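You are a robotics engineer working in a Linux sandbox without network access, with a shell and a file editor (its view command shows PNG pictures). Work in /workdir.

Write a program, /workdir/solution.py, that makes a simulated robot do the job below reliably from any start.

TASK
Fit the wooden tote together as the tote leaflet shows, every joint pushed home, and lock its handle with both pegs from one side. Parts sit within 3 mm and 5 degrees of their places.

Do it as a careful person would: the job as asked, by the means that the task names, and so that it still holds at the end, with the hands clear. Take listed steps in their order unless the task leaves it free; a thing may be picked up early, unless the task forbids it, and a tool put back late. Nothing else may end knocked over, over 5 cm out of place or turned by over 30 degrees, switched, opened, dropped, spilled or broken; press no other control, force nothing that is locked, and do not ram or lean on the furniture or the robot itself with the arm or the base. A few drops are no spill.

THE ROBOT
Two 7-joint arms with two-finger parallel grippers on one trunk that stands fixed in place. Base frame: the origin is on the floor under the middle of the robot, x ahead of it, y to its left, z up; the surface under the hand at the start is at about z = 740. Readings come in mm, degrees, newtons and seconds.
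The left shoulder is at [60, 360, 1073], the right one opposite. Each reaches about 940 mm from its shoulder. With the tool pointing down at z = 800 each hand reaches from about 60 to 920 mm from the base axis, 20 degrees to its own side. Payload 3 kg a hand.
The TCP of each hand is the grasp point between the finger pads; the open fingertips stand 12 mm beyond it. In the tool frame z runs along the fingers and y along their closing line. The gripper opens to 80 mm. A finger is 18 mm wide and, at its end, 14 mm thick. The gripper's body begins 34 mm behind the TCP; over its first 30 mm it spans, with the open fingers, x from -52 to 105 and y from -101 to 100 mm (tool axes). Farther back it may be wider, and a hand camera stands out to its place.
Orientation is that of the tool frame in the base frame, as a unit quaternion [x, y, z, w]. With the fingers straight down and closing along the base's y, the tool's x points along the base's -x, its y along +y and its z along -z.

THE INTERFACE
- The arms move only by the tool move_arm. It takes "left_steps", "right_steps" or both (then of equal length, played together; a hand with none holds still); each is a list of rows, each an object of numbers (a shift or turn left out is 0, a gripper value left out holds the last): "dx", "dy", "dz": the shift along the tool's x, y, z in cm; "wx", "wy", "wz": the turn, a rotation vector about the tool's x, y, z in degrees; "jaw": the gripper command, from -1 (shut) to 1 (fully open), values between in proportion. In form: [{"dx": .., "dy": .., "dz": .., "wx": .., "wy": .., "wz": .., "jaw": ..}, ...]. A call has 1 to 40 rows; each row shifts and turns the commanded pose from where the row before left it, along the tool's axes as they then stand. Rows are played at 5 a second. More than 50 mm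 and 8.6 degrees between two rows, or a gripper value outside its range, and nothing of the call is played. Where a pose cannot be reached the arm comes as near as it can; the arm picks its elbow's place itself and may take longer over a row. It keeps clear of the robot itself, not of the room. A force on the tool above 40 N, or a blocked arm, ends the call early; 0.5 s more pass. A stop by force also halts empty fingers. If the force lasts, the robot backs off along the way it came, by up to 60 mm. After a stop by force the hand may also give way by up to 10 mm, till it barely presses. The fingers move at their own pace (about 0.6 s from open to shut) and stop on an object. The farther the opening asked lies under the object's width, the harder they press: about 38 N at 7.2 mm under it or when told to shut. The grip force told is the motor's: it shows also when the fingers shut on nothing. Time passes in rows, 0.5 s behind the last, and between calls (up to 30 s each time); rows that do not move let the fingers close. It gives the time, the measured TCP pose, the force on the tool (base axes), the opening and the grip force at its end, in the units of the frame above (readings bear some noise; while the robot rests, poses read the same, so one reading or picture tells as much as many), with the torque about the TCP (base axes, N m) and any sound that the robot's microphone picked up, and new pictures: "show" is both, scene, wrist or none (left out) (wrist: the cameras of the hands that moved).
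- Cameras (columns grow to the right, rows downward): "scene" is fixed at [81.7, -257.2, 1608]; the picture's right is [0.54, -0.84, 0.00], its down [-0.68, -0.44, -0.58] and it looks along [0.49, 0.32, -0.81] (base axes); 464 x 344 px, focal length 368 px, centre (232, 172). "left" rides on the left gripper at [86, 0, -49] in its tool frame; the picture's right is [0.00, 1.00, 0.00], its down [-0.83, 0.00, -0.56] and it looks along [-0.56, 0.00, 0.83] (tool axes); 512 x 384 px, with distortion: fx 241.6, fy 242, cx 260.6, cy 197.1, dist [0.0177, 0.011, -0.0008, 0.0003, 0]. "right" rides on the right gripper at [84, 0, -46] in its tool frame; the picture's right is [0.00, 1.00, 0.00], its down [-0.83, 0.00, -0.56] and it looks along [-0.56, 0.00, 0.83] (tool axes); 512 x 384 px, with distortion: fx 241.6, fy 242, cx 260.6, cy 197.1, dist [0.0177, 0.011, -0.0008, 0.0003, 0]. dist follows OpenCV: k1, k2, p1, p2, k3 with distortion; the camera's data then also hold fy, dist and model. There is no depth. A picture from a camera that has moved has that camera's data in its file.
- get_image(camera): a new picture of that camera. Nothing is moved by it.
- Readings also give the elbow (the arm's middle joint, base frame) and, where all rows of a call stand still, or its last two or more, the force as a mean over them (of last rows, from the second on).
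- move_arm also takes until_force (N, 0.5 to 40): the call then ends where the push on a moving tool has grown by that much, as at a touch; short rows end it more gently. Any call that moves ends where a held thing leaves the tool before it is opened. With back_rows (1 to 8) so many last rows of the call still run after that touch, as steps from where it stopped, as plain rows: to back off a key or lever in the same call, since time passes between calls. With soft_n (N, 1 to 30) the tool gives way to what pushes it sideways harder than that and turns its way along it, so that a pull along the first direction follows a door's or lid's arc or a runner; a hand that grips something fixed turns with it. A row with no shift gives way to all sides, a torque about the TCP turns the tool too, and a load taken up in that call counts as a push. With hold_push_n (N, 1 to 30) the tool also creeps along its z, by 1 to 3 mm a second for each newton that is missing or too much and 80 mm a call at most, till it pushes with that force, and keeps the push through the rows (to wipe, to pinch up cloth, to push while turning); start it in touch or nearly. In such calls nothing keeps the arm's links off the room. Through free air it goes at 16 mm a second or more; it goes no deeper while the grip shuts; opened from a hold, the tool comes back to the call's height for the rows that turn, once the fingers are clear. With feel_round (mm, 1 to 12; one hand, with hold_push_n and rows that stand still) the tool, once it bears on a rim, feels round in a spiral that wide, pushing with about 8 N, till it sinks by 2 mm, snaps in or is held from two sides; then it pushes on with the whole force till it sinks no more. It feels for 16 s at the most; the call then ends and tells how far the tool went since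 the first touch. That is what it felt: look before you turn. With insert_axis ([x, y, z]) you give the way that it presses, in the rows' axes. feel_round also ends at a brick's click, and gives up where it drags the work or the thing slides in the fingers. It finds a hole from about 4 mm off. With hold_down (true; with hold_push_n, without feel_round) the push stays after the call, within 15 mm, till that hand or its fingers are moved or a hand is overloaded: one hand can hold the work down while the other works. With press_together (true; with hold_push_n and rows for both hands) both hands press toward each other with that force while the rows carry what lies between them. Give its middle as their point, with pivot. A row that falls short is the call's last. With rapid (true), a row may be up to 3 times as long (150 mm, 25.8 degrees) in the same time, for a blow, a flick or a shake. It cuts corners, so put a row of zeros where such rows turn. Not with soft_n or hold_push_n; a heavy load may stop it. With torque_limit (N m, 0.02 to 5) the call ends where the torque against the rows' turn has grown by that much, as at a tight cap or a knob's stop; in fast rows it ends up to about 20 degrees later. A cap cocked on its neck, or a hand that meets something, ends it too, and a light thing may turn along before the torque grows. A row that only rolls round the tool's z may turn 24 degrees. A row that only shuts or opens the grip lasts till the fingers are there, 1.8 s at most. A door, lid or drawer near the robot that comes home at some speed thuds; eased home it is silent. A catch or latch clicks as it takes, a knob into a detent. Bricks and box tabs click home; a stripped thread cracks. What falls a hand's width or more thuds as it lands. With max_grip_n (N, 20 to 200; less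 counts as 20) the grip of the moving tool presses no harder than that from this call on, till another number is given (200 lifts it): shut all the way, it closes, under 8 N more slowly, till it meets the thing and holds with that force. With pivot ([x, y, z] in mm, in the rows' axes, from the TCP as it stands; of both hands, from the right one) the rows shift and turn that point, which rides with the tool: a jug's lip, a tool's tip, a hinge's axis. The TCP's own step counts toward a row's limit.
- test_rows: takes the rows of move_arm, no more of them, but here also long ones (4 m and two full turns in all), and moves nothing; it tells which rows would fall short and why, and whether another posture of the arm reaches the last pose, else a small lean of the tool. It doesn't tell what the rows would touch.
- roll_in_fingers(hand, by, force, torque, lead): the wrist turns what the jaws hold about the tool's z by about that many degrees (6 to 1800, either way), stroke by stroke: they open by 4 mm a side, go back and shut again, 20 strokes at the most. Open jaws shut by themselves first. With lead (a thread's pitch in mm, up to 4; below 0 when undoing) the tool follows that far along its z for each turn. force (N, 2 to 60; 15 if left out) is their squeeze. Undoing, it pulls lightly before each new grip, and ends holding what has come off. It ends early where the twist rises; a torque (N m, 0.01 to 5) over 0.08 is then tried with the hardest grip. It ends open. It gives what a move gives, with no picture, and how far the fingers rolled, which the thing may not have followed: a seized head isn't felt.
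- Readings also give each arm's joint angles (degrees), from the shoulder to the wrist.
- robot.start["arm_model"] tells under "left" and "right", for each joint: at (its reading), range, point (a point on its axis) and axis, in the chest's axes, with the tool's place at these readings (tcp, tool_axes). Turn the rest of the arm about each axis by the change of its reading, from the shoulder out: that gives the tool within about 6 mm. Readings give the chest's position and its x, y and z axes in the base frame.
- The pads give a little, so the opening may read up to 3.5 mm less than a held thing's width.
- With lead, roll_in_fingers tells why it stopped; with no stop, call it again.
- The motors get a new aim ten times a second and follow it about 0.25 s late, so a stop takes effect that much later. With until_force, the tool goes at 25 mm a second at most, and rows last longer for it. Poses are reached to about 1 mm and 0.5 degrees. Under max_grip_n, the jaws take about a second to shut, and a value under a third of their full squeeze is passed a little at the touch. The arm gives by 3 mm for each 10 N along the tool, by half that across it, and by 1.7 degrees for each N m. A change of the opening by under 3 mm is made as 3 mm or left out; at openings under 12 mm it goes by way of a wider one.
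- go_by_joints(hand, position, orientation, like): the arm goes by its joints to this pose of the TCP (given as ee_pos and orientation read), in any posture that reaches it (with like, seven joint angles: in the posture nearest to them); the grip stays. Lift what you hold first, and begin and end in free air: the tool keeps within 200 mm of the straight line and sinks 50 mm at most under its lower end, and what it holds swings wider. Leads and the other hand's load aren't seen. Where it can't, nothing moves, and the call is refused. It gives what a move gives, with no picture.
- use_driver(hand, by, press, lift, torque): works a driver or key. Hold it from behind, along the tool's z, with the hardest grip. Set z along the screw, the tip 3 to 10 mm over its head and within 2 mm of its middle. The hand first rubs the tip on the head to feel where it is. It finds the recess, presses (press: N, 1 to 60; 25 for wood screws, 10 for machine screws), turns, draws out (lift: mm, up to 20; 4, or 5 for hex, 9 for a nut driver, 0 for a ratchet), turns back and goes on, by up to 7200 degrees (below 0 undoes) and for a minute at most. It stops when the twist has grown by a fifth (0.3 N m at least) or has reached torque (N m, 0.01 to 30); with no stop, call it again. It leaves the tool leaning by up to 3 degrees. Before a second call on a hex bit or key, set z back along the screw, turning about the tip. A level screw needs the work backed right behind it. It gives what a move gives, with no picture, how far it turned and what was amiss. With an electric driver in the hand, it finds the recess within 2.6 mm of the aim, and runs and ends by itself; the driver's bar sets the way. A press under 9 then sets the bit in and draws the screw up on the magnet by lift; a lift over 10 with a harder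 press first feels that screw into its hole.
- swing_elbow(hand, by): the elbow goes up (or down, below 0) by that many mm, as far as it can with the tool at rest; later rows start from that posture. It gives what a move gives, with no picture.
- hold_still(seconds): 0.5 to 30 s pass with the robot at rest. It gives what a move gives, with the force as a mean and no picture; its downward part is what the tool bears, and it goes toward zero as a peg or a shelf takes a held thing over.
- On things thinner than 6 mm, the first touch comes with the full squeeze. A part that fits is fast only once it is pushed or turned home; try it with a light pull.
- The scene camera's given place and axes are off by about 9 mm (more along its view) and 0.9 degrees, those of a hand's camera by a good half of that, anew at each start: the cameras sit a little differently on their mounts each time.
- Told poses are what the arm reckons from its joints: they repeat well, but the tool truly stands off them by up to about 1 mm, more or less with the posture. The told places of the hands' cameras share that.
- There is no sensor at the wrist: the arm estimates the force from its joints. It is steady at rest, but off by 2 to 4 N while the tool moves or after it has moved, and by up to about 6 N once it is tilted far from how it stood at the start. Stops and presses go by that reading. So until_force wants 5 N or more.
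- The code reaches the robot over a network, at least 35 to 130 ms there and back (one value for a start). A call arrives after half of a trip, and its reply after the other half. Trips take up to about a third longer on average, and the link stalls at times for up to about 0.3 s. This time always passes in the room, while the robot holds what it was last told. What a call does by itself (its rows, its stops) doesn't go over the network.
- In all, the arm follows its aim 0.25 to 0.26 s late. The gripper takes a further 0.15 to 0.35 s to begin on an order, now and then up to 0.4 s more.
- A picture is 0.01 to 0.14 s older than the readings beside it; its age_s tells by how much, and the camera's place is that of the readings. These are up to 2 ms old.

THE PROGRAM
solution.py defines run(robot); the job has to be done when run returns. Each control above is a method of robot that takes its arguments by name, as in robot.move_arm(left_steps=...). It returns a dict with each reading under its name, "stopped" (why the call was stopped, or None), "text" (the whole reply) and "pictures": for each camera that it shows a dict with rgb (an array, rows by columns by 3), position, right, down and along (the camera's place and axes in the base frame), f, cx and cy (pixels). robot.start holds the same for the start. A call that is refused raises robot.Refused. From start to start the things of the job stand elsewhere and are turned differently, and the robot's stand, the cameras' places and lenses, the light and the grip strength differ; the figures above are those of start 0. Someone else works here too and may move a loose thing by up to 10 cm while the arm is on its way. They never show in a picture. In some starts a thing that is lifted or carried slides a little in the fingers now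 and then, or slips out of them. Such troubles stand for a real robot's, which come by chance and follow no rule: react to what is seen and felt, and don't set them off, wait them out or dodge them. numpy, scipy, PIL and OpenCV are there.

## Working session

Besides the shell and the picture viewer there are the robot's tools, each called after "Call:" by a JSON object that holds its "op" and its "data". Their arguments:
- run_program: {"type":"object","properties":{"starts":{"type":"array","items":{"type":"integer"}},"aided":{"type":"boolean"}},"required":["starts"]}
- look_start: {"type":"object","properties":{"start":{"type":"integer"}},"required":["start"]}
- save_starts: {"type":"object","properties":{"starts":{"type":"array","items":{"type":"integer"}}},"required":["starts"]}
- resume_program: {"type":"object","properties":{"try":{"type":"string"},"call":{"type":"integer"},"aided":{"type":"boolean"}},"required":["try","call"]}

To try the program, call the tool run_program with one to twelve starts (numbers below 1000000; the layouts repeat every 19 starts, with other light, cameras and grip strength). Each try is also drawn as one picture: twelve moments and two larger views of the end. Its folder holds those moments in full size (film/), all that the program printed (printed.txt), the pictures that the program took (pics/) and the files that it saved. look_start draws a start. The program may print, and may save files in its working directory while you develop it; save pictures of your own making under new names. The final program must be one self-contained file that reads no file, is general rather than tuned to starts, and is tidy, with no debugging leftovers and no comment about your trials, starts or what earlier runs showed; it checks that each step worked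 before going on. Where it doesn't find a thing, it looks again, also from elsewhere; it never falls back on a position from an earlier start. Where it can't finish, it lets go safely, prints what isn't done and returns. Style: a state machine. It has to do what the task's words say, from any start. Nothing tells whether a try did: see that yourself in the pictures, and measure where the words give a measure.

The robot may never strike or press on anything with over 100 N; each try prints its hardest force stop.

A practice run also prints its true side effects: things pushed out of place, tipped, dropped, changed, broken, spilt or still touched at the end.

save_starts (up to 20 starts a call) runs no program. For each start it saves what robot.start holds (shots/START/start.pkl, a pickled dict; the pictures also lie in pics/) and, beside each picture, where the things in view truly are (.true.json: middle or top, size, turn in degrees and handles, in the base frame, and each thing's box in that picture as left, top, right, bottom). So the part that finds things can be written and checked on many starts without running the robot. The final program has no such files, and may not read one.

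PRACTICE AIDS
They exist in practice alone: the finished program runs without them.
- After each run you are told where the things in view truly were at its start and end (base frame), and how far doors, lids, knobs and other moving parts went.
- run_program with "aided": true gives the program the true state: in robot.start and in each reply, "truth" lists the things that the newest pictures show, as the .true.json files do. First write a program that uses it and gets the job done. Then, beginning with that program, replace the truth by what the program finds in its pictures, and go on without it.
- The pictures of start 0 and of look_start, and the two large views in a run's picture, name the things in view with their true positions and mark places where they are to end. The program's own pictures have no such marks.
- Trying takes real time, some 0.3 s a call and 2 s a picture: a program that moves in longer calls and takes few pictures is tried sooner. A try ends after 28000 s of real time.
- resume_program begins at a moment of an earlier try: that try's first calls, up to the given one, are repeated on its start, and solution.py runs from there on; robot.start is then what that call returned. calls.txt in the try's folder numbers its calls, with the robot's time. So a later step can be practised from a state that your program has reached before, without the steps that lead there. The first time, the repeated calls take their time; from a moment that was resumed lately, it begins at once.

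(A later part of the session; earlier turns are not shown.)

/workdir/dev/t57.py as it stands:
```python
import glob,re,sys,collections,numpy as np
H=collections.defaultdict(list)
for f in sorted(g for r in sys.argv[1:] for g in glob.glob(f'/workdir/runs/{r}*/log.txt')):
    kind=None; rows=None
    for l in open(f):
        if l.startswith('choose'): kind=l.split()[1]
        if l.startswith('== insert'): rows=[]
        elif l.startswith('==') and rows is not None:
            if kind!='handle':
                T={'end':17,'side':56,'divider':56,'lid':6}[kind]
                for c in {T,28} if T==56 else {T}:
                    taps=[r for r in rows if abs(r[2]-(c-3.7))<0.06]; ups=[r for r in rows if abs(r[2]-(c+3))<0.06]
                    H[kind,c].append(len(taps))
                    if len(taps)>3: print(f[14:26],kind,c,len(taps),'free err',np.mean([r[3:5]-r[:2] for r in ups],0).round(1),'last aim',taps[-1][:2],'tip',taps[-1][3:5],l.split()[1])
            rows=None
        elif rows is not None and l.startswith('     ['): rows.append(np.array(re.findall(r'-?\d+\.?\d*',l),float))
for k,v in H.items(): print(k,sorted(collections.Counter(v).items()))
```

Call:
{"op": "run_program", "data": {"starts": [136,137,138,139,140,141,142,143,144,145,146,147], "aided": true}}

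```text
start 136: the program ran to its end; ended at 1168 s after 720 calls; force stops 0; side effects: none; picture: runs/063_start136/film.png
truly, at the start (base frame, mm): tote floor middle [594.0, 193.0, 749.0], turned -85.0 degrees; tote end middle [655.0, 546.0, 819.0], turned 11.0 degrees; tote side middle [658.0, -154.0, 788.0], turned -91.0 degrees; tote divider middle [674.0, 444.0, 788.0], turned 11.0 degrees; locking peg middle [579.0, -81.0, 760.0], turned 53.0 degrees; tote end middle [665.0, 495.0, 819.0], turned 11.0 degrees; tote side middle [710.0, -155.0, 788.0], turned -91.0 degrees; tote divider middle [683.0, 395.0, 788.0], turned 11.0 degrees; locking peg middle [550.0, -120.0, 760.0], turned 53.0 degrees; tote lid middle [743.0, 260.0, 756.0], turned -3.0 degrees; tote handle middle [793.0, -30.0, 755.0], turned -92.0 degrees; round spacer middle [632.0, -385.0, 750.0], turned 90.0 degrees; wing nut middle [559.0, -380.0, 752.0], turned 110.0 degrees; round spacer middle [702.0, -385.0, 750.0], turned 90.0 degrees; round spacer middle [632.0, -455.0, 750.0], turned 90.0 degrees; wing nut middle [559.0, -455.0, 752.0], turned 110.0 degrees
truly, at the end (base frame, mm): tote floor middle [596.0, 194.0, 749.0], turned -85.0 degrees; tote end middle [605.0, 94.0, 817.0], turned -175.0 degrees; tote side middle [646.0, 198.0, 786.0], turned -85.0 degrees; tote divider middle [593.0, 232.0, 786.0], turned 5.0 degrees; locking peg middle [599.0, 93.0, 877.0], turned 95.0 degrees; tote end middle [588.0, 294.0, 817.0], turned 5.0 degrees; tote side middle [547.0, 190.0, 786.0], turned -85.0 degrees; tote divider middle [599.0, 157.0, 786.0], turned 5.0 degrees; locking peg middle [582.0, 293.0, 877.0], turned 95.0 degrees; tote lid middle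 [596.0, 194.0, 824.0], turned 95.0 degrees; tote handle middle [596.0, 193.0, 878.0], turned 95.0 degrees; wing nut middle [559.0, -455.0, 752.0], turned 110.0 degrees; wing nut middle [559.0, -380.0, 752.0], turned 110.0 degrees
Trouble: the handle slipped out of the fingers.
Trouble: the fingers did not get round the handle.
Trouble: the fingers did not get round the handle.
Trouble: the handle is not where it was.

start 137: the program ran to its end; ended at 1023 s after 704 calls; force stops 0; side effects: none; picture: runs/063_start137/film.png
truly, at the start (base frame, mm): tote floor middle [561.0, 33.0, 749.0], turned -47.0 degrees; tote end middle [586.0, 491.0, 819.0], turned 0.0 degrees; tote side middle [650.0, -221.0, 788.0], turned -91.0 degrees; tote divider middle [586.0, 387.0, 788.0], turned 0.0 degrees; locking peg middle [555.0, -185.0, 760.0], turned 79.0 degrees; tote end middle [586.0, 439.0, 819.0], turned 0.0 degrees; tote side middle [702.0, -222.0, 788.0], turned -91.0 degrees; tote divider middle [585.0, 337.0, 788.0], turned 0.0 degrees; locking peg middle [546.0, -233.0, 760.0], turned 79.0 degrees; tote lid middle [742.0, 276.0, 756.0], turned -13.0 degrees; tote handle middle [798.0, -22.0, 755.0], turned -88.0 degrees; peg rest middle [554.0, -210.0, 750.0], turned -101.0 degrees; long board stand middle [586.0, 414.0, 758.0], turned -90.0 degrees; wing nut middle [559.0, -430.0, 752.0], turned 110.0 degrees; tote leaflet middle [944.0, 130.0, 873.0], turned -90.0 degrees; wing nut middle [559.0, -505.0, 752.0], turned 110.0 degrees
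truly, at the end (base frame, mm): tote floor middle [567.0, 37.0, 749.0], turned -45.0 degrees; tote end middle [497.0, 108.0, 817.0], turned -135.0 degrees; tote side middle [532.0, 2.0, 786.0], turned -45.0 degrees; tote divider middle [540.0, 64.0, 786.0], turned 45.0 degrees; locking peg middle [634.0, -37.0, 877.0], turned 135.0 degrees; tote end middle [639.0, -33.0, 817.0], turned 45.0 degrees; tote side middle [603.0, 73.0, 786.0], turned -45.0 degrees; tote divider middle [594.0, 11.0, 786.0], turned 45.0 degrees; locking peg middle [492.0, 104.0, 877.0], turned 135.0 degrees; tote lid middle [567.0, 37.0, 824.0], turned -45.0 degrees; tote handle middle [567.0, 38.0, 878.0], turned 135.0 degrees; wing nut middle [559.0, -430.0, 752.0], turned 110.0 degrees
Trouble: the peg did not go in.

start 138: the program ran to its end; ended at 707 s after 497 calls; force stops 0; side effects: none; picture: runs/063_start138/film.png
truly, at the start (base frame, mm): tote floor middle [585.0, 162.0, 749.0], turned 29.0 degrees; tote end middle [672.0, 570.0, 819.0], turned -21.0 degrees; tote side middle [708.0, -29.0, 788.0], turned -84.0 degrees; tote divider middle [634.0, 473.0, 788.0], turned -21.0 degrees; locking peg middle [621.0, -109.0, 760.0], turned 65.0 degrees; tote end middle [653.0, 521.0, 819.0], turned -21.0 degrees; tote side middle [760.0, -24.0, 788.0], turned -84.0 degrees; tote divider middle [616.0, 426.0, 788.0], turned -21.0 degrees; locking peg middle [600.0, -153.0, 760.0], turned 65.0 degrees; tote lid middle [810.0, 394.0, 756.0], turned 179.0 degrees; tote handle middle [851.0, -106.0, 755.0], turned 86.0 degrees; peg rest middle [613.0, -133.0, 750.0], turned -115.0 degrees; wing nut middle [609.0, -380.0, 752.0], turned 110.0 degrees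; round spacer middle [682.0, -385.0, 750.0], turned 90.0 degrees; wing nut middle [609.0, -455.0, 752.0], turned 110.0 degrees; round spacer middle [682.0, -455.0, 750.0], turned 90.0 degrees
truly, at the end (base frame, mm): tote floor middle [587.0, 158.0, 749.0], turned 30.0 degrees; tote end middle [674.0, 208.0, 817.0], turned 120.0 degrees; tote side middle [613.0, 114.0, 786.0], turned -150.0 degrees; tote divider middle [620.0, 176.0, 786.0], turned -60.0 degrees; locking peg middle [498.0, 113.0, 877.0], turned 31.0 degrees; tote end middle [501.0, 108.0, 817.0], turned -60.0 degrees; tote side middle [563.0, 201.0, 786.0], turned -150.0 degrees; tote divider middle [555.0, 138.0, 786.0], turned -60.0 degrees; locking peg middle [671.0, 213.0, 877.0], turned 30.0 degrees; tote lid middle [588.0, 157.0, 824.0], turned 30.0 degrees; tote handle middle [588.0, 158.0, 878.0], turned 30.0 degrees

start 139: the program ran to its end; ended at 774 s after 511 calls; force stops 0; side effects: none; picture: runs/063_start139/film.png
truly, at the start (base frame, mm): tote floor middle [584.0, 42.0, 749.0], turned 123.0 degrees; tote end middle [582.0, 455.0, 819.0], turned 0.0 degrees; tote side middle [668.0, -197.0, 788.0], turned -86.0 degrees; tote divider middle [582.0, 351.0, 788.0], turned 0.0 degrees; locking peg middle [498.0, -183.0, 760.0], turned 103.0 degrees; tote end middle [582.0, 403.0, 819.0], turned 0.0 degrees; tote side middle [720.0, -194.0, 788.0], turned -86.0 degrees; tote divider middle [583.0, 301.0, 788.0], turned 0.0 degrees; locking peg middle [510.0, -231.0, 760.0], turned 103.0 degrees; tote lid middle [779.0, 177.0, 756.0], turned 2.0 degrees; tote handle middle [790.0, -91.0, 755.0], turned -91.0 degrees; wing nut middle [559.0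, -430.0, 752.0], turned 110.0 degrees; round spacer middle [632.0, -435.0, 750.0], turned 90.0 degrees; wing nut middle [559.0, -505.0, 752.0], turned 110.0 degrees; round spacer middle [632.0, -505.0, 750.0], turned 90.0 degrees; round spacer middle [702.0, -435.0, 750.0], turned 90.0 degrees
truly, at the end (base frame, mm): tote floor middle [586.0, 43.0, 749.0], turned 124.0 degrees; tote end middle [642.0, -40.0, 817.0], turned -146.0 degrees; tote side middle [545.0, 15.0, 786.0], turned -56.0 degrees; tote divider middle [607.0, 12.0, 786.0], turned 34.0 degrees; locking peg middle [637.0, -43.0, 877.0], turned 124.0 degrees; tote end middle [531.0, 126.0, 817.0], turned -146.0 degrees; tote side middle [628.0, 71.0, 786.0], turned 124.0 degrees; tote divider middle [565.0, 75.0, 786.0], turned 34.0 degrees; locking peg middle [525.0, 123.0, 877.0], turned 124.0 degrees; tote lid middle [586.0, 43.0, 824.0], turned -56.0 degrees; tote handle middle [586.0, 44.0, 878.0], turned 124.0 degrees; wing nut middle [559.0, -430.0, 752.0], turned 110.0 degrees

start 140: the program ran to its end; ended at 725 s after 506 calls; force stops 0; side effects: none; picture: runs/063_start140/film.png
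truly, at the start (base frame, mm): tote floor middle [499.0, 98.0, 749.0], turned -66.0 degrees; tote end middle [600.0, 444.0, 819.0], turned -33.0 degrees; tote side middle [655.0, -192.0, 788.0], turned -84.0 degrees; tote divider middle [544.0, 356.0, 788.0], turned -33.0 degrees; locking peg middle [467.0, -143.0, 760.0], turned 81.0 degrees; tote end middle [572.0, 400.0, 819.0], turned -33.0 degrees; tote side middle [707.0, -186.0, 788.0], turned -84.0 degrees; tote divider middle [517.0, 314.0, 788.0], turned -33.0 degrees; locking peg middle [460.0, -191.0, 760.0], turned 81.0 degrees; tote lid middle [745.0, 122.0, 756.0], turned 60.0 degrees; tote handle middle [789.0, -90.0, 755.0], turned -90.0 degrees; peg rest middle [466.0, -168.0, 750.0], turned -99.0 degrees; long board stand middle [558.0, 379.0, 758.0], turned -123.0 degrees; wing nut middle [559.0, -480.0, 752.0], turned 110.0 degrees; short board stand middle [681.0, -189.0, 758.0], turned 6.0 degrees; round spacer middle [632.0, -485.0, 750.0], turned 90.0 degrees
truly, at the end (base frame, mm): tote floor middle [501.0, 100.0, 749.0], turned -66.0 degrees; tote end middle [542.0, 9.0, 817.0], turned -156.0 degrees; tote side middle [456.0, 80.0, 786.0], turned -66.0 degrees; tote divider middle [516.0, 66.0, 786.0], turned 24.0 degrees; locking peg middle [537.0, 6.0, 877.0], turned 114.0 degrees; tote end middle [461.0, 192.0, 817.0], turned 24.0 degrees; tote side middle [547.0, 120.0, 786.0], turned 114.0 degrees; tote divider middle [486.0, 135.0, 786.0], turned 24.0 degrees; locking peg middle [455.0, 189.0, 877.0], turned 114.0 degrees; tote lid middle [501.0, 100.0, 824.0], turned -66.0 degrees; tote handle middle [502.0, 100.0, 878.0], turned -66.0 degrees

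start 141: the program ran to its end; ended at 719 s after 492 calls; force stops 0; side effects: none; picture: runs/063_start141/film.png
truly, at the start (base frame, mm): tote floor middle [600.0, 164.0, 749.0], turned 47.0 degrees; tote end middle [646.0, 514.0, 819.0], turned -19.0 degrees; tote side middle [696.0, -153.0, 788.0], turned -91.0 degrees; tote divider middle [612.0, 416.0, 788.0], turned -19.0 degrees; locking peg middle [519.0, -82.0, 760.0], turned 72.0 degrees; tote end middle [629.0, 465.0, 819.0], turned -19.0 degrees; tote side middle [748.0, -154.0, 788.0], turned -91.0 degrees; tote divider middle [595.0, 369.0, 788.0], turned -19.0 degrees; locking peg middle [504.0, -128.0, 760.0], turned 72.0 degrees; tote lid middle [805.0, 346.0, 756.0], turned -5.0 degrees; tote handle middle [818.0, -38.0, 755.0], turned -89.0 degrees; wing nut middle [609.0, -430.0, 752.0], turned 110.0 degrees; peg rest middle [514.0, -106.0, 750.0], turned -108.0 degrees; round spacer middle [682.0, -435.0, 750.0], turned 90.0 degrees; wing nut middle [609.0, -505.0, 752.0], turned 110.0 degrees; long board stand middle [620.0, 441.0, 758.0], turned -109.0 degrees
truly, at the end (base frame, mm): tote floor middle [602.0, 163.0, 749.0], turned 47.0 degrees; tote end middle [670.0, 236.0, 817.0], turned 137.0 degrees; tote side middle [639.0, 129.0, 786.0], turned -133.0 degrees; tote divider middle [576.0, 135.0, 786.0], turned -43.0 degrees; locking peg middle [530.0, 93.0, 877.0], turned 47.0 degrees; tote end middle [534.0, 89.0, 817.0], turned 137.0 degrees; tote side middle [565.0, 197.0, 786.0], turned -133.0 degrees; tote divider middle [627.0, 191.0, 786.0], turned 137.0 degrees; locking peg middle [665.0, 241.0, 878.0], turned 47.0 degrees; tote lid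 middle [602.0, 163.0, 824.0], turned -133.0 degrees; tote handle middle [601.0, 162.0, 878.0], turned -133.0 degrees

start 142: the program ran to its end; ended at 726 s after 513 calls; force stops 0; side effects: none; picture: runs/063_start142/film.png
truly, at the start (base frame, mm): tote floor middle [495.0, 185.0, 749.0], turned -5.0 degrees; tote end middle [639.0, 511.0, 819.0], turned 5.0 degrees; tote side middle [641.0, -120.0, 788.0], turned -90.0 degrees; tote divider middle [647.0, 408.0, 788.0], turned 5.0 degrees; locking peg middle [515.0, -43.0, 760.0], turned 70.0 degrees; tote end middle [643.0, 460.0, 819.0], turned 5.0 degrees; tote side middle [693.0, -120.0, 788.0], turned -90.0 degrees; tote divider middle [652.0, 358.0, 788.0], turned 5.0 degrees; locking peg middle [498.0, -89.0, 760.0], turned 70.0 degrees; tote lid middle [757.0, 163.0, 756.0], turned -33.0 degrees; tote handle middle [784.0, -69.0, 755.0], turned 100.0 degrees; peg rest middle [509.0, -67.0, 750.0], turned -110.0 degrees; wing nut middle [559.0, -380.0, 752.0], turned 110.0 degrees; short board stand middle [667.0, -120.0, 758.0], turned 0.0 degrees; round spacer middle [632.0, -385.0, 750.0], turned 90.0 degrees; long board stand middle [645.0, 435.0, 758.0], turned -85.0 degrees
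truly, at the end (base frame, mm): tote floor middle [497.0, 186.0, 749.0], turned -4.0 degrees; tote end middle [597.0, 178.0, 817.0], turned -94.0 degrees; tote side middle [493.0, 136.0, 786.0], turned 176.0 degrees; tote divider middle [459.0, 189.0, 786.0], turned -94.0 degrees; locking peg middle [397.0, 188.0, 877.0], turned 176.0 degrees; tote end middle [397.0, 194.0, 817.0], turned -94.0 degrees; tote side middle [501.0, 236.0, 786.0], turned 176.0 degrees; tote divider middle [535.0, 183.0, 786.0], turned -94.0 degrees; locking peg middle [596.0, 172.0, 877.0], turned 175.0 degrees; tote lid middle [496.0, 185.0, 824.0], turned -4.0 degrees; tote handle middle [497.0, 186.0, 878.0], turned 175.0 degrees; wing nut middle [559.0, -455.0, 752.0], turned 110.0 degrees; wing nut middle [559.0, -380.0, 752.0], turned 110.0 degrees

start 143: the program ran to its end; ended at 863 s after 565 calls; force stops 0; side effects: none; picture: runs/063_start143/film.png
truly, at the start (base frame, mm): tote floor middle [455.0, 157.0, 749.0], turned 11.0 degrees; tote end middle [587.0, 451.0, 819.0], turned -26.0 degrees; tote side middle [645.0, -102.0, 788.0], turned -90.0 degrees; tote divider middle [542.0, 358.0, 788.0], turned -26.0 degrees; locking peg middle [565.0, -55.0, 760.0], turned 68.0 degrees; tote end middle [565.0, 405.0, 819.0], turned -26.0 degrees; tote side middle [697.0, -102.0, 788.0], turned -90.0 degrees; tote divider middle [520.0, 313.0, 788.0], turned -26.0 degrees; locking peg middle [546.0, -101.0, 760.0], turned 68.0 degrees; tote lid middle [776.0, 340.0, 756.0], turned 10.0 degrees; tote handle middle [757.0, 54.0, 755.0], turned -93.0 degrees; peg rest middle [558.0, -79.0, 750.0], turned -112.0 degrees; long board stand middle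 [554.0, 382.0, 758.0], turned -116.0 degrees; wing nut middle [559.0, -330.0, 752.0], turned 110.0 degrees; tote leaflet middle [946.0, 203.0, 873.0], turned -89.0 degrees; round spacer middle [632.0, -335.0, 750.0], turned 90.0 degrees
truly, at the end (base frame, mm): tote floor middle [455.0, 157.0, 749.0], turned 11.0 degrees; tote end middle [357.0, 137.0, 817.0], turned -78.0 degrees; tote side middle [465.0, 108.0, 786.0], turned 11.0 degrees; tote divider middle [418.0, 149.0, 786.0], turned -79.0 degrees; tote end middle [554.0, 176.0, 817.0], turned 101.0 degrees; tote side middle [446.0, 206.0, 786.0], turned 11.0 degrees; tote divider middle [492.0, 164.0, 786.0], turned 101.0 degrees; locking peg middle [553.0, 182.0, 877.0], turned 12.0 degrees; tote lid middle [455.0, 157.0, 824.0], turned -168.0 degrees; tote handle middle [455.0, 156.0, 878.0], turned -169.0 degrees; wing nut middle [559.0, -405.0, 752.0], turned 110.0 degrees
Trouble: the end did not go in.

start 144: the program ran to its end; ended at 718 s after 504 calls; force stops 0; side effects: none; picture: runs/063_start144/film.png
truly, at the start (base frame, mm): tote floor middle [624.0, 83.0, 749.0], turned -89.0 degrees; tote end middle [609.0, 436.0, 819.0], turned 26.0 degrees; tote side middle [700.0, -224.0, 788.0], turned -112.0 degrees; tote divider middle [654.0, 343.0, 788.0], turned 26.0 degrees; locking peg middle [519.0, -197.0, 760.0], turned 97.0 degrees; tote end middle [631.0, 389.0, 819.0], turned 26.0 degrees; tote side middle [748.0, -243.0, 788.0], turned -112.0 degrees; tote divider middle [676.0, 298.0, 788.0], turned 26.0 degrees; locking peg middle [525.0, -246.0, 760.0], turned 97.0 degrees; tote lid middle [774.0, 142.0, 756.0], turned -17.0 degrees;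 tote handle middle [444.0, 66.0, 755.0], turned -70.0 degrees; wing nut middle [559.0, -480.0, 752.0], turned 110.0 degrees; peg rest middle [525.0, -221.0, 750.0], turned -83.0 degrees; round spacer middle [632.0, -485.0, 750.0], turned 90.0 degrees; wing nut middle [559.0, -555.0, 752.0], turned 110.0 degrees; round spacer middle [632.0, -555.0, 750.0], turned 90.0 degrees
truly, at the end (base frame, mm): tote floor middle [626.0, 83.0, 749.0], turned -88.0 degrees; tote end middle [630.0, -17.0, 817.0], turned 2.0 degrees; tote side middle [676.0, 85.0, 786.0], turned -88.0 degrees; tote divider middle [624.0, 121.0, 786.0], turned 2.0 degrees; locking peg middle [623.0, -17.0, 877.0], turned 92.0 degrees; tote end middle [623.0, 183.0, 817.0], turned 2.0 degrees; tote side middle [576.0, 81.0, 786.0], turned -88.0 degrees; tote divider middle [627.0, 45.0, 786.0], turned -178.0 degrees; locking peg middle [617.0, 183.0, 877.0], turned 92.0 degrees; tote lid middle [626.0, 83.0, 824.0], turned 92.0 degrees; tote handle middle [626.0, 83.0, 878.0], turned -88.0 degrees

start 145: the program ran to its end; ended at 907 s after 628 calls; force stops 0; side effects: none; picture: runs/063_start145/film.png
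truly, at the start (base frame, mm): tote floor middle [491.0, 181.0, 749.0], turned -59.0 degrees; tote end middle [605.0, 528.0, 819.0], turned -2.0 degrees; tote side middle [648.0, -110.0, 788.0], turned -87.0 degrees; tote divider middle [602.0, 424.0, 788.0], turned -2.0 degrees; locking peg middle [533.0, -163.0, 760.0], turned 83.0 degrees; tote end middle [603.0, 476.0, 819.0], turned -2.0 degrees; tote side middle [700.0, -108.0, 788.0], turned -87.0 degrees; tote divider middle [600.0, 374.0, 788.0], turned -2.0 degrees; locking peg middle [527.0, -211.0, 760.0], turned 83.0 degrees; tote lid middle [719.0, 164.0, 756.0], turned -64.0 degrees; tote handle middle [778.0, -59.0, 755.0], turned 90.0 degrees; wing nut middle [559.0, -380.0, 752.0], turned 110.0 degrees; round spacer middle [632.0, -385.0, 750.0], turned 90.0 degrees; peg rest middle [533.0, -187.0, 750.0], turned -97.0 degrees; round spacer middle [702.0, -385.0, 750.0], turned 90.0 degrees; wing nut middle [559.0, -455.0, 752.0], turned 110.0 degrees
truly, at the end (base frame, mm): tote floor middle [489.0, 179.0, 749.0], turned -58.0 degrees; tote end middle [437.0, 265.0, 817.0], turned -148.0 degrees; tote side middle [532.0, 206.0, 786.0], turned -58.0 degrees; tote divider middle [469.0, 212.0, 786.0], turned 32.0 degrees; locking peg middle [547.0, 97.0, 877.0], turned -58.0 degrees; tote end middle [541.0, 94.0, 817.0], turned -148.0 degrees; tote side middle [446.0, 153.0, 786.0], turned -58.0 degrees; tote divider middle [509.0, 147.0, 786.0], turned 32.0 degrees; locking peg middle [442.0, 268.0, 877.0], turned -58.0 degrees; tote lid middle [489.0, 179.0, 824.0], turned -58.0 degrees; tote handle middle [489.0, 179.0, 878.0], turned 121.0 degrees; wing nut middle [559.0, -455.0, 752.0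], turned 110.0 degrees; wing nut middle [559.0, -380.0, 752.0], turned 110.0 degrees
Trouble: the handle caught on a fork.
Trouble: the handle caught on a fork.

start 146: the program ran to its end; ended at 768 s after 536 calls; force stops 0; side effects: none; picture: runs/063_start146/film.png
truly, at the start (base frame, mm): tote floor middle [529.0, 172.0, 749.0], turned -146.0 degrees; tote end middle [646.0, 535.0, 819.0], turned 18.0 degrees; tote side middle [652.0, -161.0, 788.0], turned -96.0 degrees; tote divider middle [678.0, 436.0, 788.0], turned 18.0 degrees; locking peg middle [566.0, -158.0, 760.0], turned 72.0 degrees; tote end middle [662.0, 486.0, 819.0], turned 18.0 degrees; tote side middle [704.0, -167.0, 788.0], turned -96.0 degrees; tote divider middle [693.0, 388.0, 788.0], turned 18.0 degrees; locking peg middle [551.0, -205.0, 760.0], turned 72.0 degrees; tote lid middle [761.0, 211.0, 756.0], turned -13.0 degrees; tote handle middle [792.0, -25.0, 755.0], turned -85.0 degrees; peg rest middle [562.0, -183.0, 750.0], turned -108.0 degrees; round spacer middle [632.0, -385.0, 750.0], turned 90.0 degrees; wing nut middle [559.0, -380.0, 752.0], turned 110.0 degrees; short board stand middle [678.0, -164.0, 758.0], turned -6.0 degrees; round spacer middle [702.0, -385.0, 750.0], turned 90.0 degrees
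truly, at the end (base frame, mm): tote floor middle [531.0, 172.0, 749.0], turned -146.0 degrees; tote end middle [614.0, 227.0, 817.0], turned 124.0 degrees; tote side middle [503.0, 213.0, 786.0], turned -146.0 degrees; tote divider middle [563.0, 193.0, 786.0], turned -56.0 degrees; locking peg middle [445.0, 121.0, 877.0], turned 34.0 degrees; tote end middle [448.0, 116.0, 817.0], turned 124.0 degrees; tote side middle [559.0, 130.0, 786.0], turned 34.0 degrees; tote divider middle [500.0, 150.0, 786.0], turned -56.0 degrees; locking peg middle [611.0, 233.0, 877.0], turned 34.0 degrees; tote lid middle [531.0, 172.0, 824.0], turned 34.0 degrees; tote handle middle [531.0, 172.0, 878.0], turned -146.0 degrees; wing nut middle [559.0, -455.0, 752.0], turned 110.0 degrees; wing nut middle [559.0, -380.0, 752.0], turned 110.0 degrees

start 147: the program ran to its end; ended at 867 s after 594 calls; force stops 0; side effects: none; picture: runs/063_start147/film.png
truly, at the start (base frame, mm): tote floor middle [529.0, 81.0, 749.0], turned 147.0 degrees; tote end middle [596.0, 418.0, 819.0], turned -25.0 degrees; tote side middle [649.0, -163.0, 788.0], turned -88.0 degrees; tote divider middle [551.0, 324.0, 788.0], turned -25.0 degrees; locking peg middle [535.0, -133.0, 760.0], turned 57.0 degrees; tote end middle [574.0, 371.0, 819.0], turned -25.0 degrees; tote side middle [701.0, -162.0, 788.0], turned -88.0 degrees; tote divider middle [530.0, 279.0, 788.0], turned -25.0 degrees; locking peg middle [509.0, -174.0, 760.0], turned 57.0 degrees; tote lid middle [739.0, 274.0, 756.0], turned -4.0 degrees; tote handle middle [815.0, -31.0, 755.0], turned -92.0 degrees; wing nut middle [559.0, -430.0, 752.0], turned 110.0 degrees; round spacer middle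 [632.0, -435.0, 750.0], turned 90.0 degrees; wing nut middle [559.0, -505.0, 752.0], turned 110.0 degrees; round spacer middle [632.0, -505.0, 750.0], turned 90.0 degrees; round spacer middle [702.0, -435.0, 750.0], turned 90.0 degrees
truly, at the end (base frame, mm): tote floor middle [532.0, 84.0, 749.0], turned 145.0 degrees; tote end middle [450.0, 142.0, 817.0], turned 55.0 degrees; tote side middle [503.0, 43.0, 786.0], turned 145.0 degrees; tote divider middle [501.0, 105.0, 786.0], turned 55.0 degrees; locking peg middle [447.0, 136.0, 877.0], turned 145.0 degrees; tote end middle [614.0, 26.0, 817.0], turned -125.0 degrees; tote side middle [561.0, 125.0, 786.0], turned 145.0 degrees; tote divider middle [563.0, 62.0, 786.0], turned -125.0 degrees; locking peg middle [611.0, 21.0, 877.0], turned 144.0 degrees; tote lid middle [531.0, 84.0, 824.0], turned -35.0 degrees; tote handle middle [533.0, 83.0, 878.0], turned -35.0 degrees; wing nut middle [559.0, -430.0, 752.0], turned 110.0 degrees
```

```bash
cd /workdir; grep "seated.*\[" runs/063_start143/log.txt | tail -2 | cut -c1-200; echo; echo 143; grep -n -B34 "Trouble: the end did not" runs/063_start143/log.txt | cut -c1-150 | grep -v "^[0-9]*-     \[" | head -24; grep -n -A22 "== insert" runs/063_start143/log.txt | sed -n '1,60p' | grep "     \[" | cut -c1-130 | head -24; echo 145;  grep -n -B22 "Trouble: the handle caught" runs/063_start145/log.txt | cut -c1-150 | head -48
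```

```text
  seated 105 m 0.92/38 [-0. -0.  0.  0.  0. -0.] true-est [ 0.6 -0.4 -0.3] short -0.1 TRUE short 0 end [-0.6  1.  -0.1]
  seated 114 m 0.93/43 [ 0.  0.  0.  0. -0.  0.] true-est [-0.2 -0.6 -1.3] short -1.4 TRUE short 0 end [ 0.5 -0.4 -0. ]

143
36-  in hand 16 m 0.87/276 [-0.  -0.4 -0.  -0.1 -0.9 -0.2] 60.0
39-  in hand 17 m 0.89/276 [ 0.  -0.4 -0.1 -0.1 -1.1 -0.2] 60.0
42-  in hand 18 m 0.84/276 [ 0.1 -0.4 -0.1 -0.1 -1.3 -0.2] 60.0
45-  in hand 19 m 0.86/276 [-0.  -0.5 -0.1 -0.1 -1.3 -0.2] 60.0
48-  in hand 20 m 0.86/276 [-0.  -0.5 -0.1 -0.  -1.4 -0.2] 60.0
51-  in hand 21 m 0.86/276 [-0.  -0.4 -0.1 -0.  -1.6 -0.1] 60.0
54-  in hand 22 m 0.85/276 [ 0.1 -0.4 -0.1 -0.  -1.8 -0.1] 60.0
57-  in hand 23 m 0.87/276 [ 0.  -0.5 -0.  -0.  -1.8 -0.1] 60.0
60-  in hand 24 m 0.86/276 [-0.  -0.5 -0.1 -0.  -2.  -0.1] 60.0
63-  in hand 25 m 0.85/276 [-0.  -0.5 -0.2 -0.  -2.1 -0.1] 60.0
66-  in hand 26 m 0.86/276 [ 0.  -0.5 -0.2  0.  -2.2 -0.1] 60.0
69-  in hand 27 m 0.86/276 [ 0.  -0.5 -0.2  0.  -2.3 -0.1] 60.0
70:Trouble: the end did not go in
28-     [ 0.   0.  13.3] [ 0.23 -0.38 17.3 ] [-0.8 -0.3  7.9] 7.8
29-     [ 0.  0. 20.] [-0.15 -0.66 20.1 ] [-0.8 -0.9  0.3] 0.2
31-     [ 0.   0.6 13.3] [ 0.73  0.77 17.41] [-0.8 -1.9  7.3] 7.6
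32-     [ 0.   0.6 20. ] [ 0.01  0.13 19.91] [ 0.8 -0.4 -0.2] -0.2
34-     [ 0.  -0.6 13.3] [ 0.62 -0.4  17.17] [ 1.7 -1.4  6.6] 7.0
35-     [ 0.  -0.6 20. ] [ 1.06 -1.43 19.96] [ 1.1 -0.7 -1.8] -0.9
37-     [ 0.4  0.  13.3] [ 0.81  0.37 17.17] [ 1.5 -0.8  4.8] 6.2
38-     [ 0.4  0.  20. ] [ 0.36  0.14 19.87] [ 1.7 -2.1 -1.8] -1.0
40-     [ 0.   1.2 13.3] [-0.53  2.13 17.36] [ 1.7 -3.3  7.1] 7.4
41-     [ 0.   1.2 20. ] [-0.97  1.56 20.06] [ 2.9 -1.3 -0.9] -0.4
43-     [ 0.  -1.2 13.3] [ 0.24 -0.51 17.15] [-0.  -1.6  7.8] 7.6
44-     [ 0.  -1.2 20. ] [ 0.02 -1.09 20.05] [ 2.  -1.2  0.3] 0.2
46-     [ 1.2  0.  13.3] [ 1.21  0.2  17.25] [ 0.4 -1.2  7.6] 7.6
47-     [ 1.2  0.  20. ] [ 1.14 -0.09 19.95] [ 2.7 -1.9  0.4] 0.1
49-     [-1.2  0.  13.3] [-0.79 -0.55 17.13] [ 1.5 -3.1  7.3] 7.3
93-     [ 0.   0.  13.3] [-0.13 -0.65 17.19] [0.9 0.4 8.8] 8.1
94-     [ 0.  0. 20.] [ 0.26 -0.23 19.89] [-1.  -1.9  1.5] 0.6
96-     [ 0.   0.6 13.3] [-0.27  0.92 17.19] [ 0.6 -2.3  9.1] 8.2
97-     [ 0.   0.6 20. ] [-0.01  0.95 19.89] [-0.7 -1.5  1. ] 0.4
99-     [ 0.  -0.6 13.3] [-0.43 -1.49 17.19] [-0.3  0.1  9.6] 8.5
100-     [ 0.  -0.6 20. ] [ 0.14 -0.82 20.09] [-0.7 -0.5 -0.2] -0.0
102-     [ 0.4  0.  13.3] [ 0.44  0.37 17.19] [ 0.4 -0.4  7.3] 7.4
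103-     [ 0.4  0.  20. ] [ 0.28 -0.13 19.99] [-0.8 -0.6 -0. ] -0.0
105-     [ 0.   1.2 13.3] [ 0.07  1.57 17.19] [ 1.2 -0.4  6.2] 6.8
145
228-  in hand 67 m 0.84/63 [ 1.1  0.5 -0.8  0.  -0.3 -0. ] 25.8
229-== bring t=419.4 real=731
230-== align t=425.2 real=741
231-  in hand 68 m 0.90/63 [ 1.1  0.5 -0.8  0.  -0.2 -0.1] 25.8
232-  tote m 0.86/562 [-0.5 -0.5  0.2  0.2  0.1  0. ] true-est [-0.7  0.2 -0.2]
233-  in hand 69 m 0.83/63 [ 0.8  0.3 -0.   0.   0.8  0.1] 25.8
234-  tote m 0.88/1054 [-0.5 -0.6 -0.1  0.3  0.   0.1] true-est [-0.7  0.2  0.1]
235-  askew [-0.37 -0.08 -0.2   0.31 -0.87 -0.42]
236-  in hand 70 m 0.73/64 [ 0.9  0.5 -0.8  0.  -0.  -0.1] 25.8
237-  tote m 0.87/1548 [-0.6 -0.6 -0.2  0.3 -0.   0.1] true-est [-0.8  0.2  0.2]
238-  askew [0.14 0.22 0.77 0.21 0.91 0.23]
239-    from [-0.71 -0.22 32.39]
240-== insert t=437.6 real=764
241-    roll (-3.5, -3.5, -3.5, 4.5, -5, 22) [-3.72 -2.67 33.61] [ 0.1 -3.2  1.5]
242-    roll (-3.5, 0, -3.5, 4.5, -5, 22) [-3.32 -0.88 33.59] [-0.1 -4.2  2.6]
243-    roll (2.5, 0, -3.5, 4.5, -5, 22) [ 2.48 -0.78 33.49] [-0.2 -4.6  1.2]
244-    roll (2.5, 0.3, -3.5, 4.5, 4.5, 22) [ 2.16 -0.09 29.19] [ 0.  -4.3  2.4]
245-    roll (2.5, 1, 1, 4.5, 4.5, 22) [ 2.05  1.11 28.91] [-1.1 -5.6  1.7]
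246-    roll (1.5, 4.2, 4.2, 7, 7, 0) [ 0.65  3.28 23.45] [ 2.1 -3.6  0.8]
247-    roll (0, 0, 0, 7, 7, 0) [-0.45  0.36 22.82] [ 0.8 -0.7  0.1]
248-    roll (0, 0, 0, 12, 12, 0) [-0.61  0.51 18.44] [ 0.4 -0.8  1.6]
249-  in hand 71 m 0.76/63 [ 1.   0.3 -0.   0.   0.9  0.2] 25.8
250:Trouble: the handle caught on a fork
--
261-choose handle left 0.0 ((70, 0, 7), 180, 0, -6, -10) 0
262-== bring t=490.7 real=871
263-== align t=499.2 real=885
264-  in hand 78 m 0.90/63 [ 0.9  0.5 -0.9  0.   1.2 -0. ] 25.8
265-  tote m 0.92/551 [ 0.1 -0.2  0.2  0.1  0.2 -0.1] true-est [ 0.   0.3 -0.2]
266-  in hand 79 m 0.84/64 [0.9 0.3 0.  0.  2.  0.2] 25.8
267-  tote m 0.91/1038 [-0.1 -0.2  0.   0.2  0.2 -0.1] true-est [-0.   0.4 -0. ]
268-  askew [-0.1   0.35 -1.27 -0.16 -0.48 -0.3 ]
269-  in hand 80 m 0.80/63 [ 0.9  0.5 -0.7  0.   1.4 -0. ] 25.8
270-  tote m 0.91/1533 [-0.  -0.2  0.   0.2  0.1 -0.1] true-est [ 0.   0.4 -0. ]
271-  askew [-0.09 -0.68  1.24  0.16  0.36 -0.08]
272-    from [ 0.53 -0.54 32.59]
273-== insert t=511.1 real=906
274-    roll (-3.5, -3.5, -3.5, 4.5, -5, 22) [-3.3  -3.13 33.3 ] [-0.2  0.6 -0.6]
275-    roll (-3.5, 0, -3.5, 4.5, -5, 22) [-2.91 -1.5  33.25] [ 0.2 -2.1  1.5]
276-    roll (2.5, 0, -3.5, 4.5, -5, 22) [ 3.27 -1.76 33.47] [-1.2 -1.6 -0.2]
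277-    roll (2.5, 0.3, -3.5, 4.5, 4.5, 22) [ 2.27 -1.21 29.29] [-1.1 -2.8  0.9]
278-    roll (2.5, 1, 1, 4.5, 4.5, 22) [ 2.08  1.58 29.6 ] [-1.2 -3.  -0.1]
279-    roll (1.5, 4.2, 4.2, 7, 7, 0) [ 1.35  3.4  23.21] [-1.9 -3.4  1.2]
280-    roll (0, 0, 0, 7, 7, 0) [-0.28  0.22 23.28] [-2.2  1.6 -1.7]
281-    roll (0, 0, 0, 12, 12, 0) [ 0.01 -0.07 17.7 ] [-0.6  1.8 -0.3]
282-  in hand 81 m 0.80/64 [ 0.9  0.2 -0.1  0.   2.3  0.2] 25.8
283:Trouble: the handle caught on a fork
```

```bash
cd /workdir && sed -n '9,27p;78,92p;105,125p' runs/063_start143/log.txt | cut -c1-150; cd dev; python t57.py 063 | tail -12
```

```text
== arrange t=29.5 real=135
rehearsal {'end': 0.2, 'side': 1.5, 'divider': 9.5, 'lid': 0.0, 'handle': 0.0, 'peg': 11.5}
== choose t=29.5 real=264
choose end left 0.0 ((0, 0, 113), -90, 0, 0, 0) 0
== fetch t=29.5 real=265
  see end 9 m 0.88/543 [ 0.1  0.8 -0.8 -0.  -0.1  0. ] true-est [ 0.3  0.1 -0.1]
  see end 10 m 0.83/709 [-0.   0.   0.2 -0.  -0.   0. ] true-est [ 0.3  0.1 -0.3]
  gap 60.0 [ 0.2 -0.9 -0.4]
  in hand 11 m 0.88/276 [-0.1 -0.3  0.  -0.2  0.1 -0.2] 60.0
  stand m 0.83/101 [-0.1  0.9 -0.2  0.   0.  -0.1]
== bring t=79.9 real=307
== align t=84.6 real=316
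  in hand 12 m 0.89/276 [ 0.  -0.3  0.  -0.3 -0.  -0.2] 60.0
  tote m 0.90/169 [-0.4  0.6  0.2  0.  -0.1  0.2] true-est [ 0.   0.7 -0.2]
  in hand 13 m 0.88/276 [-0.1 -0.3  0.1 -0.3  0.1 -0.2] 60.0
  tote m 0.92/274 [-0.4  0.4  0.3  0.  -0.2  0.1] true-est [ 0.1  0.5 -0.3]
  askew [ 0.37  0.25 -0.4   0.01 -0.25 -0.01]
    from [ 0.12 -0.81 19.4 ]
== insert t=91.5 real=329
  find short stand m 0.94/3075 [ 0.  0.  0. -0. -0.  0.] true-est [ 0.8 -0.  -0.6]
  find peg rest m 0.87/1395 [-0.3  0.   0.1 -0.  -0.   0. ] true-est [ 0.6 -0.4 -1.8]
== arrange t=193.7 real=526
rehearsal {'end': 0.2, 'side': 1.5, 'divider': 9.5, 'lid': 0.0, 'handle': 0.0, 'peg': 11.5}
== choose t=193.7 real=628
choose end left 0.0 ((0, 0, 113), -90, 0, 0, 0) 0
== bring t=193.7 real=628
== align t=230.8 real=683
  in hand 34 m 0.76/276 [ 0.1 -0.5 -0.3 -0.  -2.3 -0.1] 60.0
  tote m 0.93/135 [-0.3  0.8  0.  -0.   0.1  0.1] true-est [ 0.2  0.8 -0. ]
  in hand 35 m 0.74/276 [-0.1 -0.6 -0.2 -0.  -2.2 -0.1] 60.0
  tote m 0.95/206 [-0.3  0.9  0.   0.1  0.1  0.1] true-est [ 0.2  0.9 -0. ]
  askew [-0.47 -0.35  0.17  0.17 -0.23 -0.02]
    from [ 0.03 -0.38 20.79]
== insert t=237.8 real=696
     [ 0.   1.2 13.3] [ 0.07  1.57 17.19] [ 1.2 -0.4  6.2] 6.8
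     [ 0.   1.2 20. ] [ 0.17  1.32 19.99] [-0.  -0.2 -0.5] -0.2
  in hand 40 m 0.76/276 [-0.  -0.5 -0.4 -0.  -1.8 -0. ] 60.0
     [ 0.  -1.2 13.3] [-0.04 -0.31 13.24] [-0.8 -0.8 -1. ] -0.5
     [ 0.  -1.2  8. ] [ 0.03 -0.01  8.24] [-0.5 -1.1 -0.8] -0.1
     [ 0.  -1.2  2. ] [ 0.13 -0.53  1.94] [-0.3 -0.5 -0.9] -0.5
     [ 0.  -1.2 -4. ] [-0.2  -0.74  0.44] [1.8 0.7 8.9] 8.7
     [ 0.  -1.2 -6.5] [-0.39 -0.92  0.34] [ 2.7  0.7 12.4] 12.7
     [ 0.  -1.2  0. ] [-0.1  -0.63  0.24] [-0.4 -1.  -0.3] 0.1
== release t=267.1 real=749
== check t=270.5 real=752
  tote m 0.95/81 [ 1.  -0.1  0.1  0.   0.  -0.1] true-est [ 1.2  1.  -0.1]
  seated 41 m 0.77/319 [ 0.  -0.8 -0.1  0.3 -0.1  0.1] true-est [ 0.1  1.  -0.1] short 0.0 
== choose t=271.5 real=753
choose end left 0.2 ((0, 0, 113), -90, -15, 0, 0) 0
== fetch t=271.5 real=754
  see end 43 m 0.87/618 [ 0.3  0.5 -0.9 -0.1 -0.2  0. ] true-est [-0.2 -0.5 -0.3]
  see end 44 m 0.87/929 [-0.1  0.1  0.   0.   0.  -0. ] true-est [-0.2 -0.6 -0.4]
  gap 60.0 [ 0.1 -2.3  2.1]
  in hand 45 m 0.90/279 [ 0.2 -0.4 -0.3 -0.1 -0.1  0.3] 60.0
  stand m 0.78/198 [ 0.4  1.2 -0.7 -0.1 -0.   0.2]
063_start143 end 17 14 free err [ 0.  -0.1] last aim [ 0.  -1.8] tip [ 0.25 -1.18] recover
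063_start143 end 17 6 free err [ 0.1 -0. ] last aim [ 0.  -1.2] tip [-0.04 -0.31] release
063_start144 end 17 8 free err [ 0.1 -0.1] last aim [-1.2  0. ] tip [-0.97 -0.15] release
063_start147 end 17 7 free err [-0.2  0.1] last aim [1.2 0. ] tip [0.97 0.76] release
('end', 17) [(1, 16), (2, 1), (3, 4), (6, 1), (7, 1), (8, 1), (14, 1)]
('side', 56) [(1, 24)]
('side', 28) [(1, 22), (2, 2)]
('divider', 56) [(1, 24)]
('divider', 28) [(1, 24)]
('lid', 6) [(1, 11), (2, 1)]
```

```bash
cd /workdir && n=$(grep -n "Trouble: the peg did not" runs/063_start137/log.txt | cut -d: -f1); s=$(grep -n "== align" runs/063_start137/log.txt | awk -F: -v n=$n '$1<n{x=$1} END{print x}'); sed -n "$((s-6)),$((s+36))p" runs/063_start137/log.txt | cut -c1-130; echo ...; sed -n "$((n+8)),$((n+42))p" runs/063_start137/log.txt | cut -c1-150 | grep -v "find\|^     \["
```

```text
== fetch t=581.9 real=993
  see peg 83 m 0.77/226 [ 3.1  2.4  0.6 -0.  -0.9 -0.5] true-est [ 0.7  0.6 -2.1]
  see peg 84 m 0.75/324 [ 0.  -0.  -0.7  0.   0.3  0.2] true-est [ 0.6  0.5 -1.2]
  gap 16.6 [ 2.3 -0.5  0.5]
  in hand 85 m 0.83/100 [ 0.3  0.   0.2  0.  -2.1 -0.4] 16.6
== bring t=605.2 real=1013
== align t=609.4 real=1017
  in hand 86 m 0.80/99 [ 0.5  0.  -1.   0.  -3.8 -0.4] 16.6
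  tote m 0.75/359 [ 0.   0.  -0.1  0.  -0.8 -0.1] true-est [ 1.2 -0.  -0.1]
  hold 3.0 [532.17  66.68 908.34] yaw 102.90 tilt [-36.7   -0.34]
  bears 13.7 [-2.  -4.3 27.9] -1.4
  fork 87 m 0.91/88 [ 0.6 -2.9 -0.   0.   0.  -0.1]
  in hand 88 m 0.82/99 [ 0.5  0.1 -1.   0.  -3.8 -0.2] 16.6
  askew [ 0.57  0.85  1.06 -0.05 -0.05  0.2 ]
    from [ 0.38 -0.82 67.47]
== pin t=636.3 real=1066
     [ 0.  0. 67.] [ 0.48 -0.29 66.57] [-0.5 -0.3 -0.5] -0.7
     [ 0.  0. 65.] [-0.02 -0.62 64.44] [0.5 0.2 0.1] -0.5
     [ 0.  0. 63.] [ 0.18 -0.55 62.74] [0.4 0.4 0. ] -0.3
     [ 0.  0. 61.] [ 0.24 -0.46 62.53] [1.1 0.2 4.8] 3.8
     [ 0.  0. 69.] [ 0.38 -0.51 68.4 ] [ 0.4  0.2 -2.1] -1.6
  in hand 89 m 0.84/99 [ 0.5  0.1 -1.   0.  -4.  -0.1] 16.6
     [-1.6  0.  67. ] [-1.12 -0.93 66.62] [ 0.6  1.2 -1.6] -1.2
     [-1.6  0.  65. ] [-1.12 -0.56 64.65] [ 0.4  1.2 -1.4] -1.0
     [-1.6  0.  63. ] [-1.62 -0.13 62.9 ] [-0.3  1.4 -1.4] -0.8
     [-1.6  0.  61. ] [-1.02 -0.1  60.34] [-0.7  1.8 -1.1] -1.2
     [-1.6  0.  59. ] [-1.22  0.13 58.59] [-0.7  1.4 -1.3] -1.0
     [-1.6  0.  57. ] [-1.02 -0.13 56.3 ] [-0.4  2.4 -0.7] -1.1
     [-1.6  0.  53.5] [-1.22  0.08 53.13] [-0.4  3.2 -0.8] -0.7
     [-1.6  0.  50. ] [-0.92  0.03 49.37] [-0.7  2.5 -0.8] -1.0
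     [-1.6  0.  46.5] [-0.92 -0.03 46.04] [-0.5  2.2 -1.3] -1.1
     [-1.6  0.  43. ] [-0.91  0.11 42.66] [-0.   1.5 -0.7] -0.7
     [-1.6  0.  39.5] [-1.2  -0.03 41.17] [0.9 2.2 5.1] 4.1
     [-1.6  2.5 39.5] [-1.02  0.07 40.84] [ 1.3 -0.3  5.9] 4.1
     [-1.6 -2.5 39.5] [-1.1  -0.   40.51] [1.  5.6 5.5] 3.6
     [-1.6  4.5 39.5] [-1.02  1.14 40.54] [ 0.1 -2.2  2.8] 2.4
     [-1.6  4.5 37.5] [-0.82  1.73 39.86] [ 1.  -1.8  6.6] 5.5
     [-1.6 -4.5 37.5] [-0.8  -0.57 38.91] [0.5 7.2 6.2] 4.4
     [-1.6  0.  69. ] [-1.42 -1.02 68.59] [ 0.9  0.  -3.5] -2.1
  in hand 90 m 0.86/99 [ 0.4 -0.  -1.2  0.  -4.9 -0.5] 16.6
     [ 1.6  0.  67. ] [ 2.34 -1.19 66.27] [ 0.9  0.  -1.9] -1.6
     [ 1.6  0.  65. ] [ 2.54 -0.83 64.45] [ 1.1  0.2 -1.4] -1.2
     [ 1.6  0.  63. ] [ 2.54 -1.67 62.64] [ 1.1 -0.1 -1.5] -1.1
...
== choose t=850.8 real=1663
choose peg right 4.0 ((-13.5, 0, 0), 180, 0, 0, 0) 0
== bring t=850.8 real=1663
== align t=874.7 real=1695
  in hand 108 m 0.76/100 [-0.1  0.1 -0.4  0.  -0.   0.1] 16.6
  tote m 0.82/332 [-0.4 -0.   0.3  0.2 -0.1 -0. ] true-est [ 0.4  0.2 -0.3]
  hold 3.2 [533.46  68.86 908.32] yaw 104.50 tilt [-36.83  -0.2 ]
  bears 15.2 [-1.7 -2.9 29.2] -0.9
  fork 109 m 0.92/92 [ 0.4 -1.9 -0.   0.   0.  -0. ]
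  in hand 110 m 0.77/100 [-0.1  0.1 -0.7 -0.  -0.5  0.1] 16.6
  askew [ 0.81 -0.28  0.68  0.15  0.84 -0.14]
  in hand 111 m 0.76/100 [-0.2  0.1 -0.6 -0.  -0.5  0.1] 16.6
  askew [ 0.4   0.13 -0.07 -0.22 -0.14 -0.13]
    from [-0.48 -0.22 66.68]
== pin t=904.7 real=1768
```

```bash
cd /workdir && grep -v "^    [^R]\|tote m\|  find " runs/063_start136/log.txt | cut -c1-190 | awk '/choose handle/{f=1} f' | grep -v "see \(side\|div\|lid\|end\|peg\)\|^== " | head -42
```

```text
choose handle right 3.1 ((0, 0, 7), 0, 0, 6, 10) 0
  see handle 65 m 0.98/561 [ 0. -0. -0.  0. -0.  0.] true-est [0.2 0.5 0.4]
  see handle 66 m 0.98/805 [-0.  0.  0.  0.  0. -0.] true-est [0.2 0.6 0.3]
  gap 26.0 [0.5 0.6 3.2]
Trouble: the handle slipped out of the fingers
LOST handle [786.6 -31.1 852.4] yaw -92.00 tilt [-0.34 -9.84] from [792.77 -30.65 754.72] yaw 88.03 tilt [0.05 0.04]
  see handle 72 m 0.30/1228 [-6.7 -1.6  0.3 -0.   0.1 -1.5] true-est [20.8  0.4 -2. ]
  hunt handle 24 67 m 0.81/1145 [  1.6 -18.6   0.1   3.5   0.5   6.2] [812.86 -37.   755.1 ] yaw 92.78 tilt [-0.31  3.58] true-est [ 2.1  0.  -2.1]
  hunt handle 8 73 m 0.67/844 [ 0.2  0.2  1.7  9.4 -0.2  0.4] [812.73 -36.76 756.81] yaw 93.19 tilt [-0.04 12.96] true-est [ 2.3 -0.2 -3.8]
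drag handle right [-62.95  96.24   0.  ]
  see handle 76 m 0.68/254 [ 0.1 -2.8 -2.6  0.8 -0.3  0.2] true-est [ 0.1 -0.4 -0.7]
  bears 5.3 [-0.4 -0.4  5.7] -0.7
  dragged [-1.8 -0.3  6.6]
  see handle 82 m 0.78/1332 [-22.1 -14.3   1.8  -4.1   0.5   0.4] true-est [0.5 0.6 1.1]
  hunt handle 8 83 m 0.75/809 [-0.2  1.4  2.  -2.6 -0.2 -0.2] [766.48  38.19 754.13] yaw 93.64 tilt [-0.06  7.17] true-est [ 1.5  0.8 -1.1]
choose handle left 2.3 ((0, 0, 7), 180, 0, -6, -10) 0
  see handle 87 m 0.81/438 [ 7.1  1.3 11.8  0.1 -1.7  0. ] true-est [  1.7  -6.3 -13. ]
  see handle 88 m 0.78/603 [-0.3 -0.1 -2.3  0.2  1.6 -0. ] true-est [  1.9  -6.1 -10.7]
  gap 29.7 [-1.3  0.1  1.6]
Trouble: the fingers did not get round the handle
  see handle 94 m 0.53/1339 [-5.8 -1.8 -2.   8.4  0.3  0.2] true-est [-6.9 -1.4 -8.5]
  hunt handle 24 89 m 0.77/1308 [ -0.7   2.9 -12.1  -2.3   0.8  -0.9] [761.89  38.22 750.68] yaw 93.19 tilt [-1.16 13.47] true-est [-0.9 -0.2  2.3]
  hunt handle 8 95 m 0.70/889 [ 4.2  3.6  3.7 -1.6 -0.8  0.7] [759.06  42.4  755.05] yaw 93.72 tilt [-0.19 11.92] true-est [ 1.9 -4.4 -2.1]
choose handle left 2.7 ((0, 0, 7), 180, 0, -14, -10) 0
  see handle 99 m 0.75/524 [ 3.3  1.2 10.5 -1.2 -2.2  0.3] true-est [  1.2  -7.8 -12.6]
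  see handle 100 m 0.69/684 [ 0.7  0.4  0.7 -2.4 -3.1  0.2] true-est [  1.4  -8.5 -13.4]
  gap 29.2 [-1.6  0.7  1.2]
Trouble: the fingers did not get round the handle
  see handle 106 m 0.55/1332 [-8.1  4.6 -5.2  9.8  5.  -0.5] true-est [-6.6 -0.6 -8.3]
  hunt handle 24 101 m 0.65/1026 [ 0.6 -5.6 -8.2 33.7 -1.9  3.6] [757.35  39.43 751.69] yaw 95.69 tilt [ 3.79 45.11] true-est [-9.3 -1.4  1.3]
  lump [740.  40. 770.]
  hunt handle 24 107 m 0.89/433 [ -0.8   6.2  -7.4   6.6 168.7  57.9] [747.85  37.63 752.03] yaw -86.30 tilt [ 0.04 57.3 ] true-est [0.2 0.4 1. ]
choose relay handle right 2.7 (array([70.,  2.,  0.]), 0, 0, 0, 0) ((-35, 0, 7), 180, 20, 0, 0) [ 476.91   17.56 1051.2 ] yaw -74.00 tilt [-13.86  40.51]
  see handle 110 m 0.92/475 [-1.1 -0.2  0.3  0.6  0.  -0.6] true-est [ 0.5 -0.7  1.2]
  see handle 111 m 0.93/644 [ 0.3  0.7  0.  -0.1 -0.   0.2] true-est [ 0.5 -0.4  0.5]
  gap 29.9 [1.4 0.2 0.8]
  in hand 112 m 0.82/82 [ 0.8  0.2 -1.7 -0.  -0.2  0.2] 29.9
choose relay handle right 1.9 (array([70.,  2.,  0.]), 0, 0, 0, 0) ((-35, 0, 7), 180, 20, 0, 0) [ 477.63   17.17 1051.81] yaw -74.17 tilt [-14.    40.49]
  see handle 114 m 0.49/432 [19.4 -3.3  2.7 -7.4 -6.4 -0.6] true-est [-5.5 17.4 -1.4]
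Trouble: the handle is not where it was
  in hand 118 m 0.75/84 [ 1.2  0.2 -1.9 -0.   5.2  0. ] 29.9
  in hand 119 m 0.75/84 [ 1.1  0.1 -1.8  0.   5.4  0.1] 29.9
```

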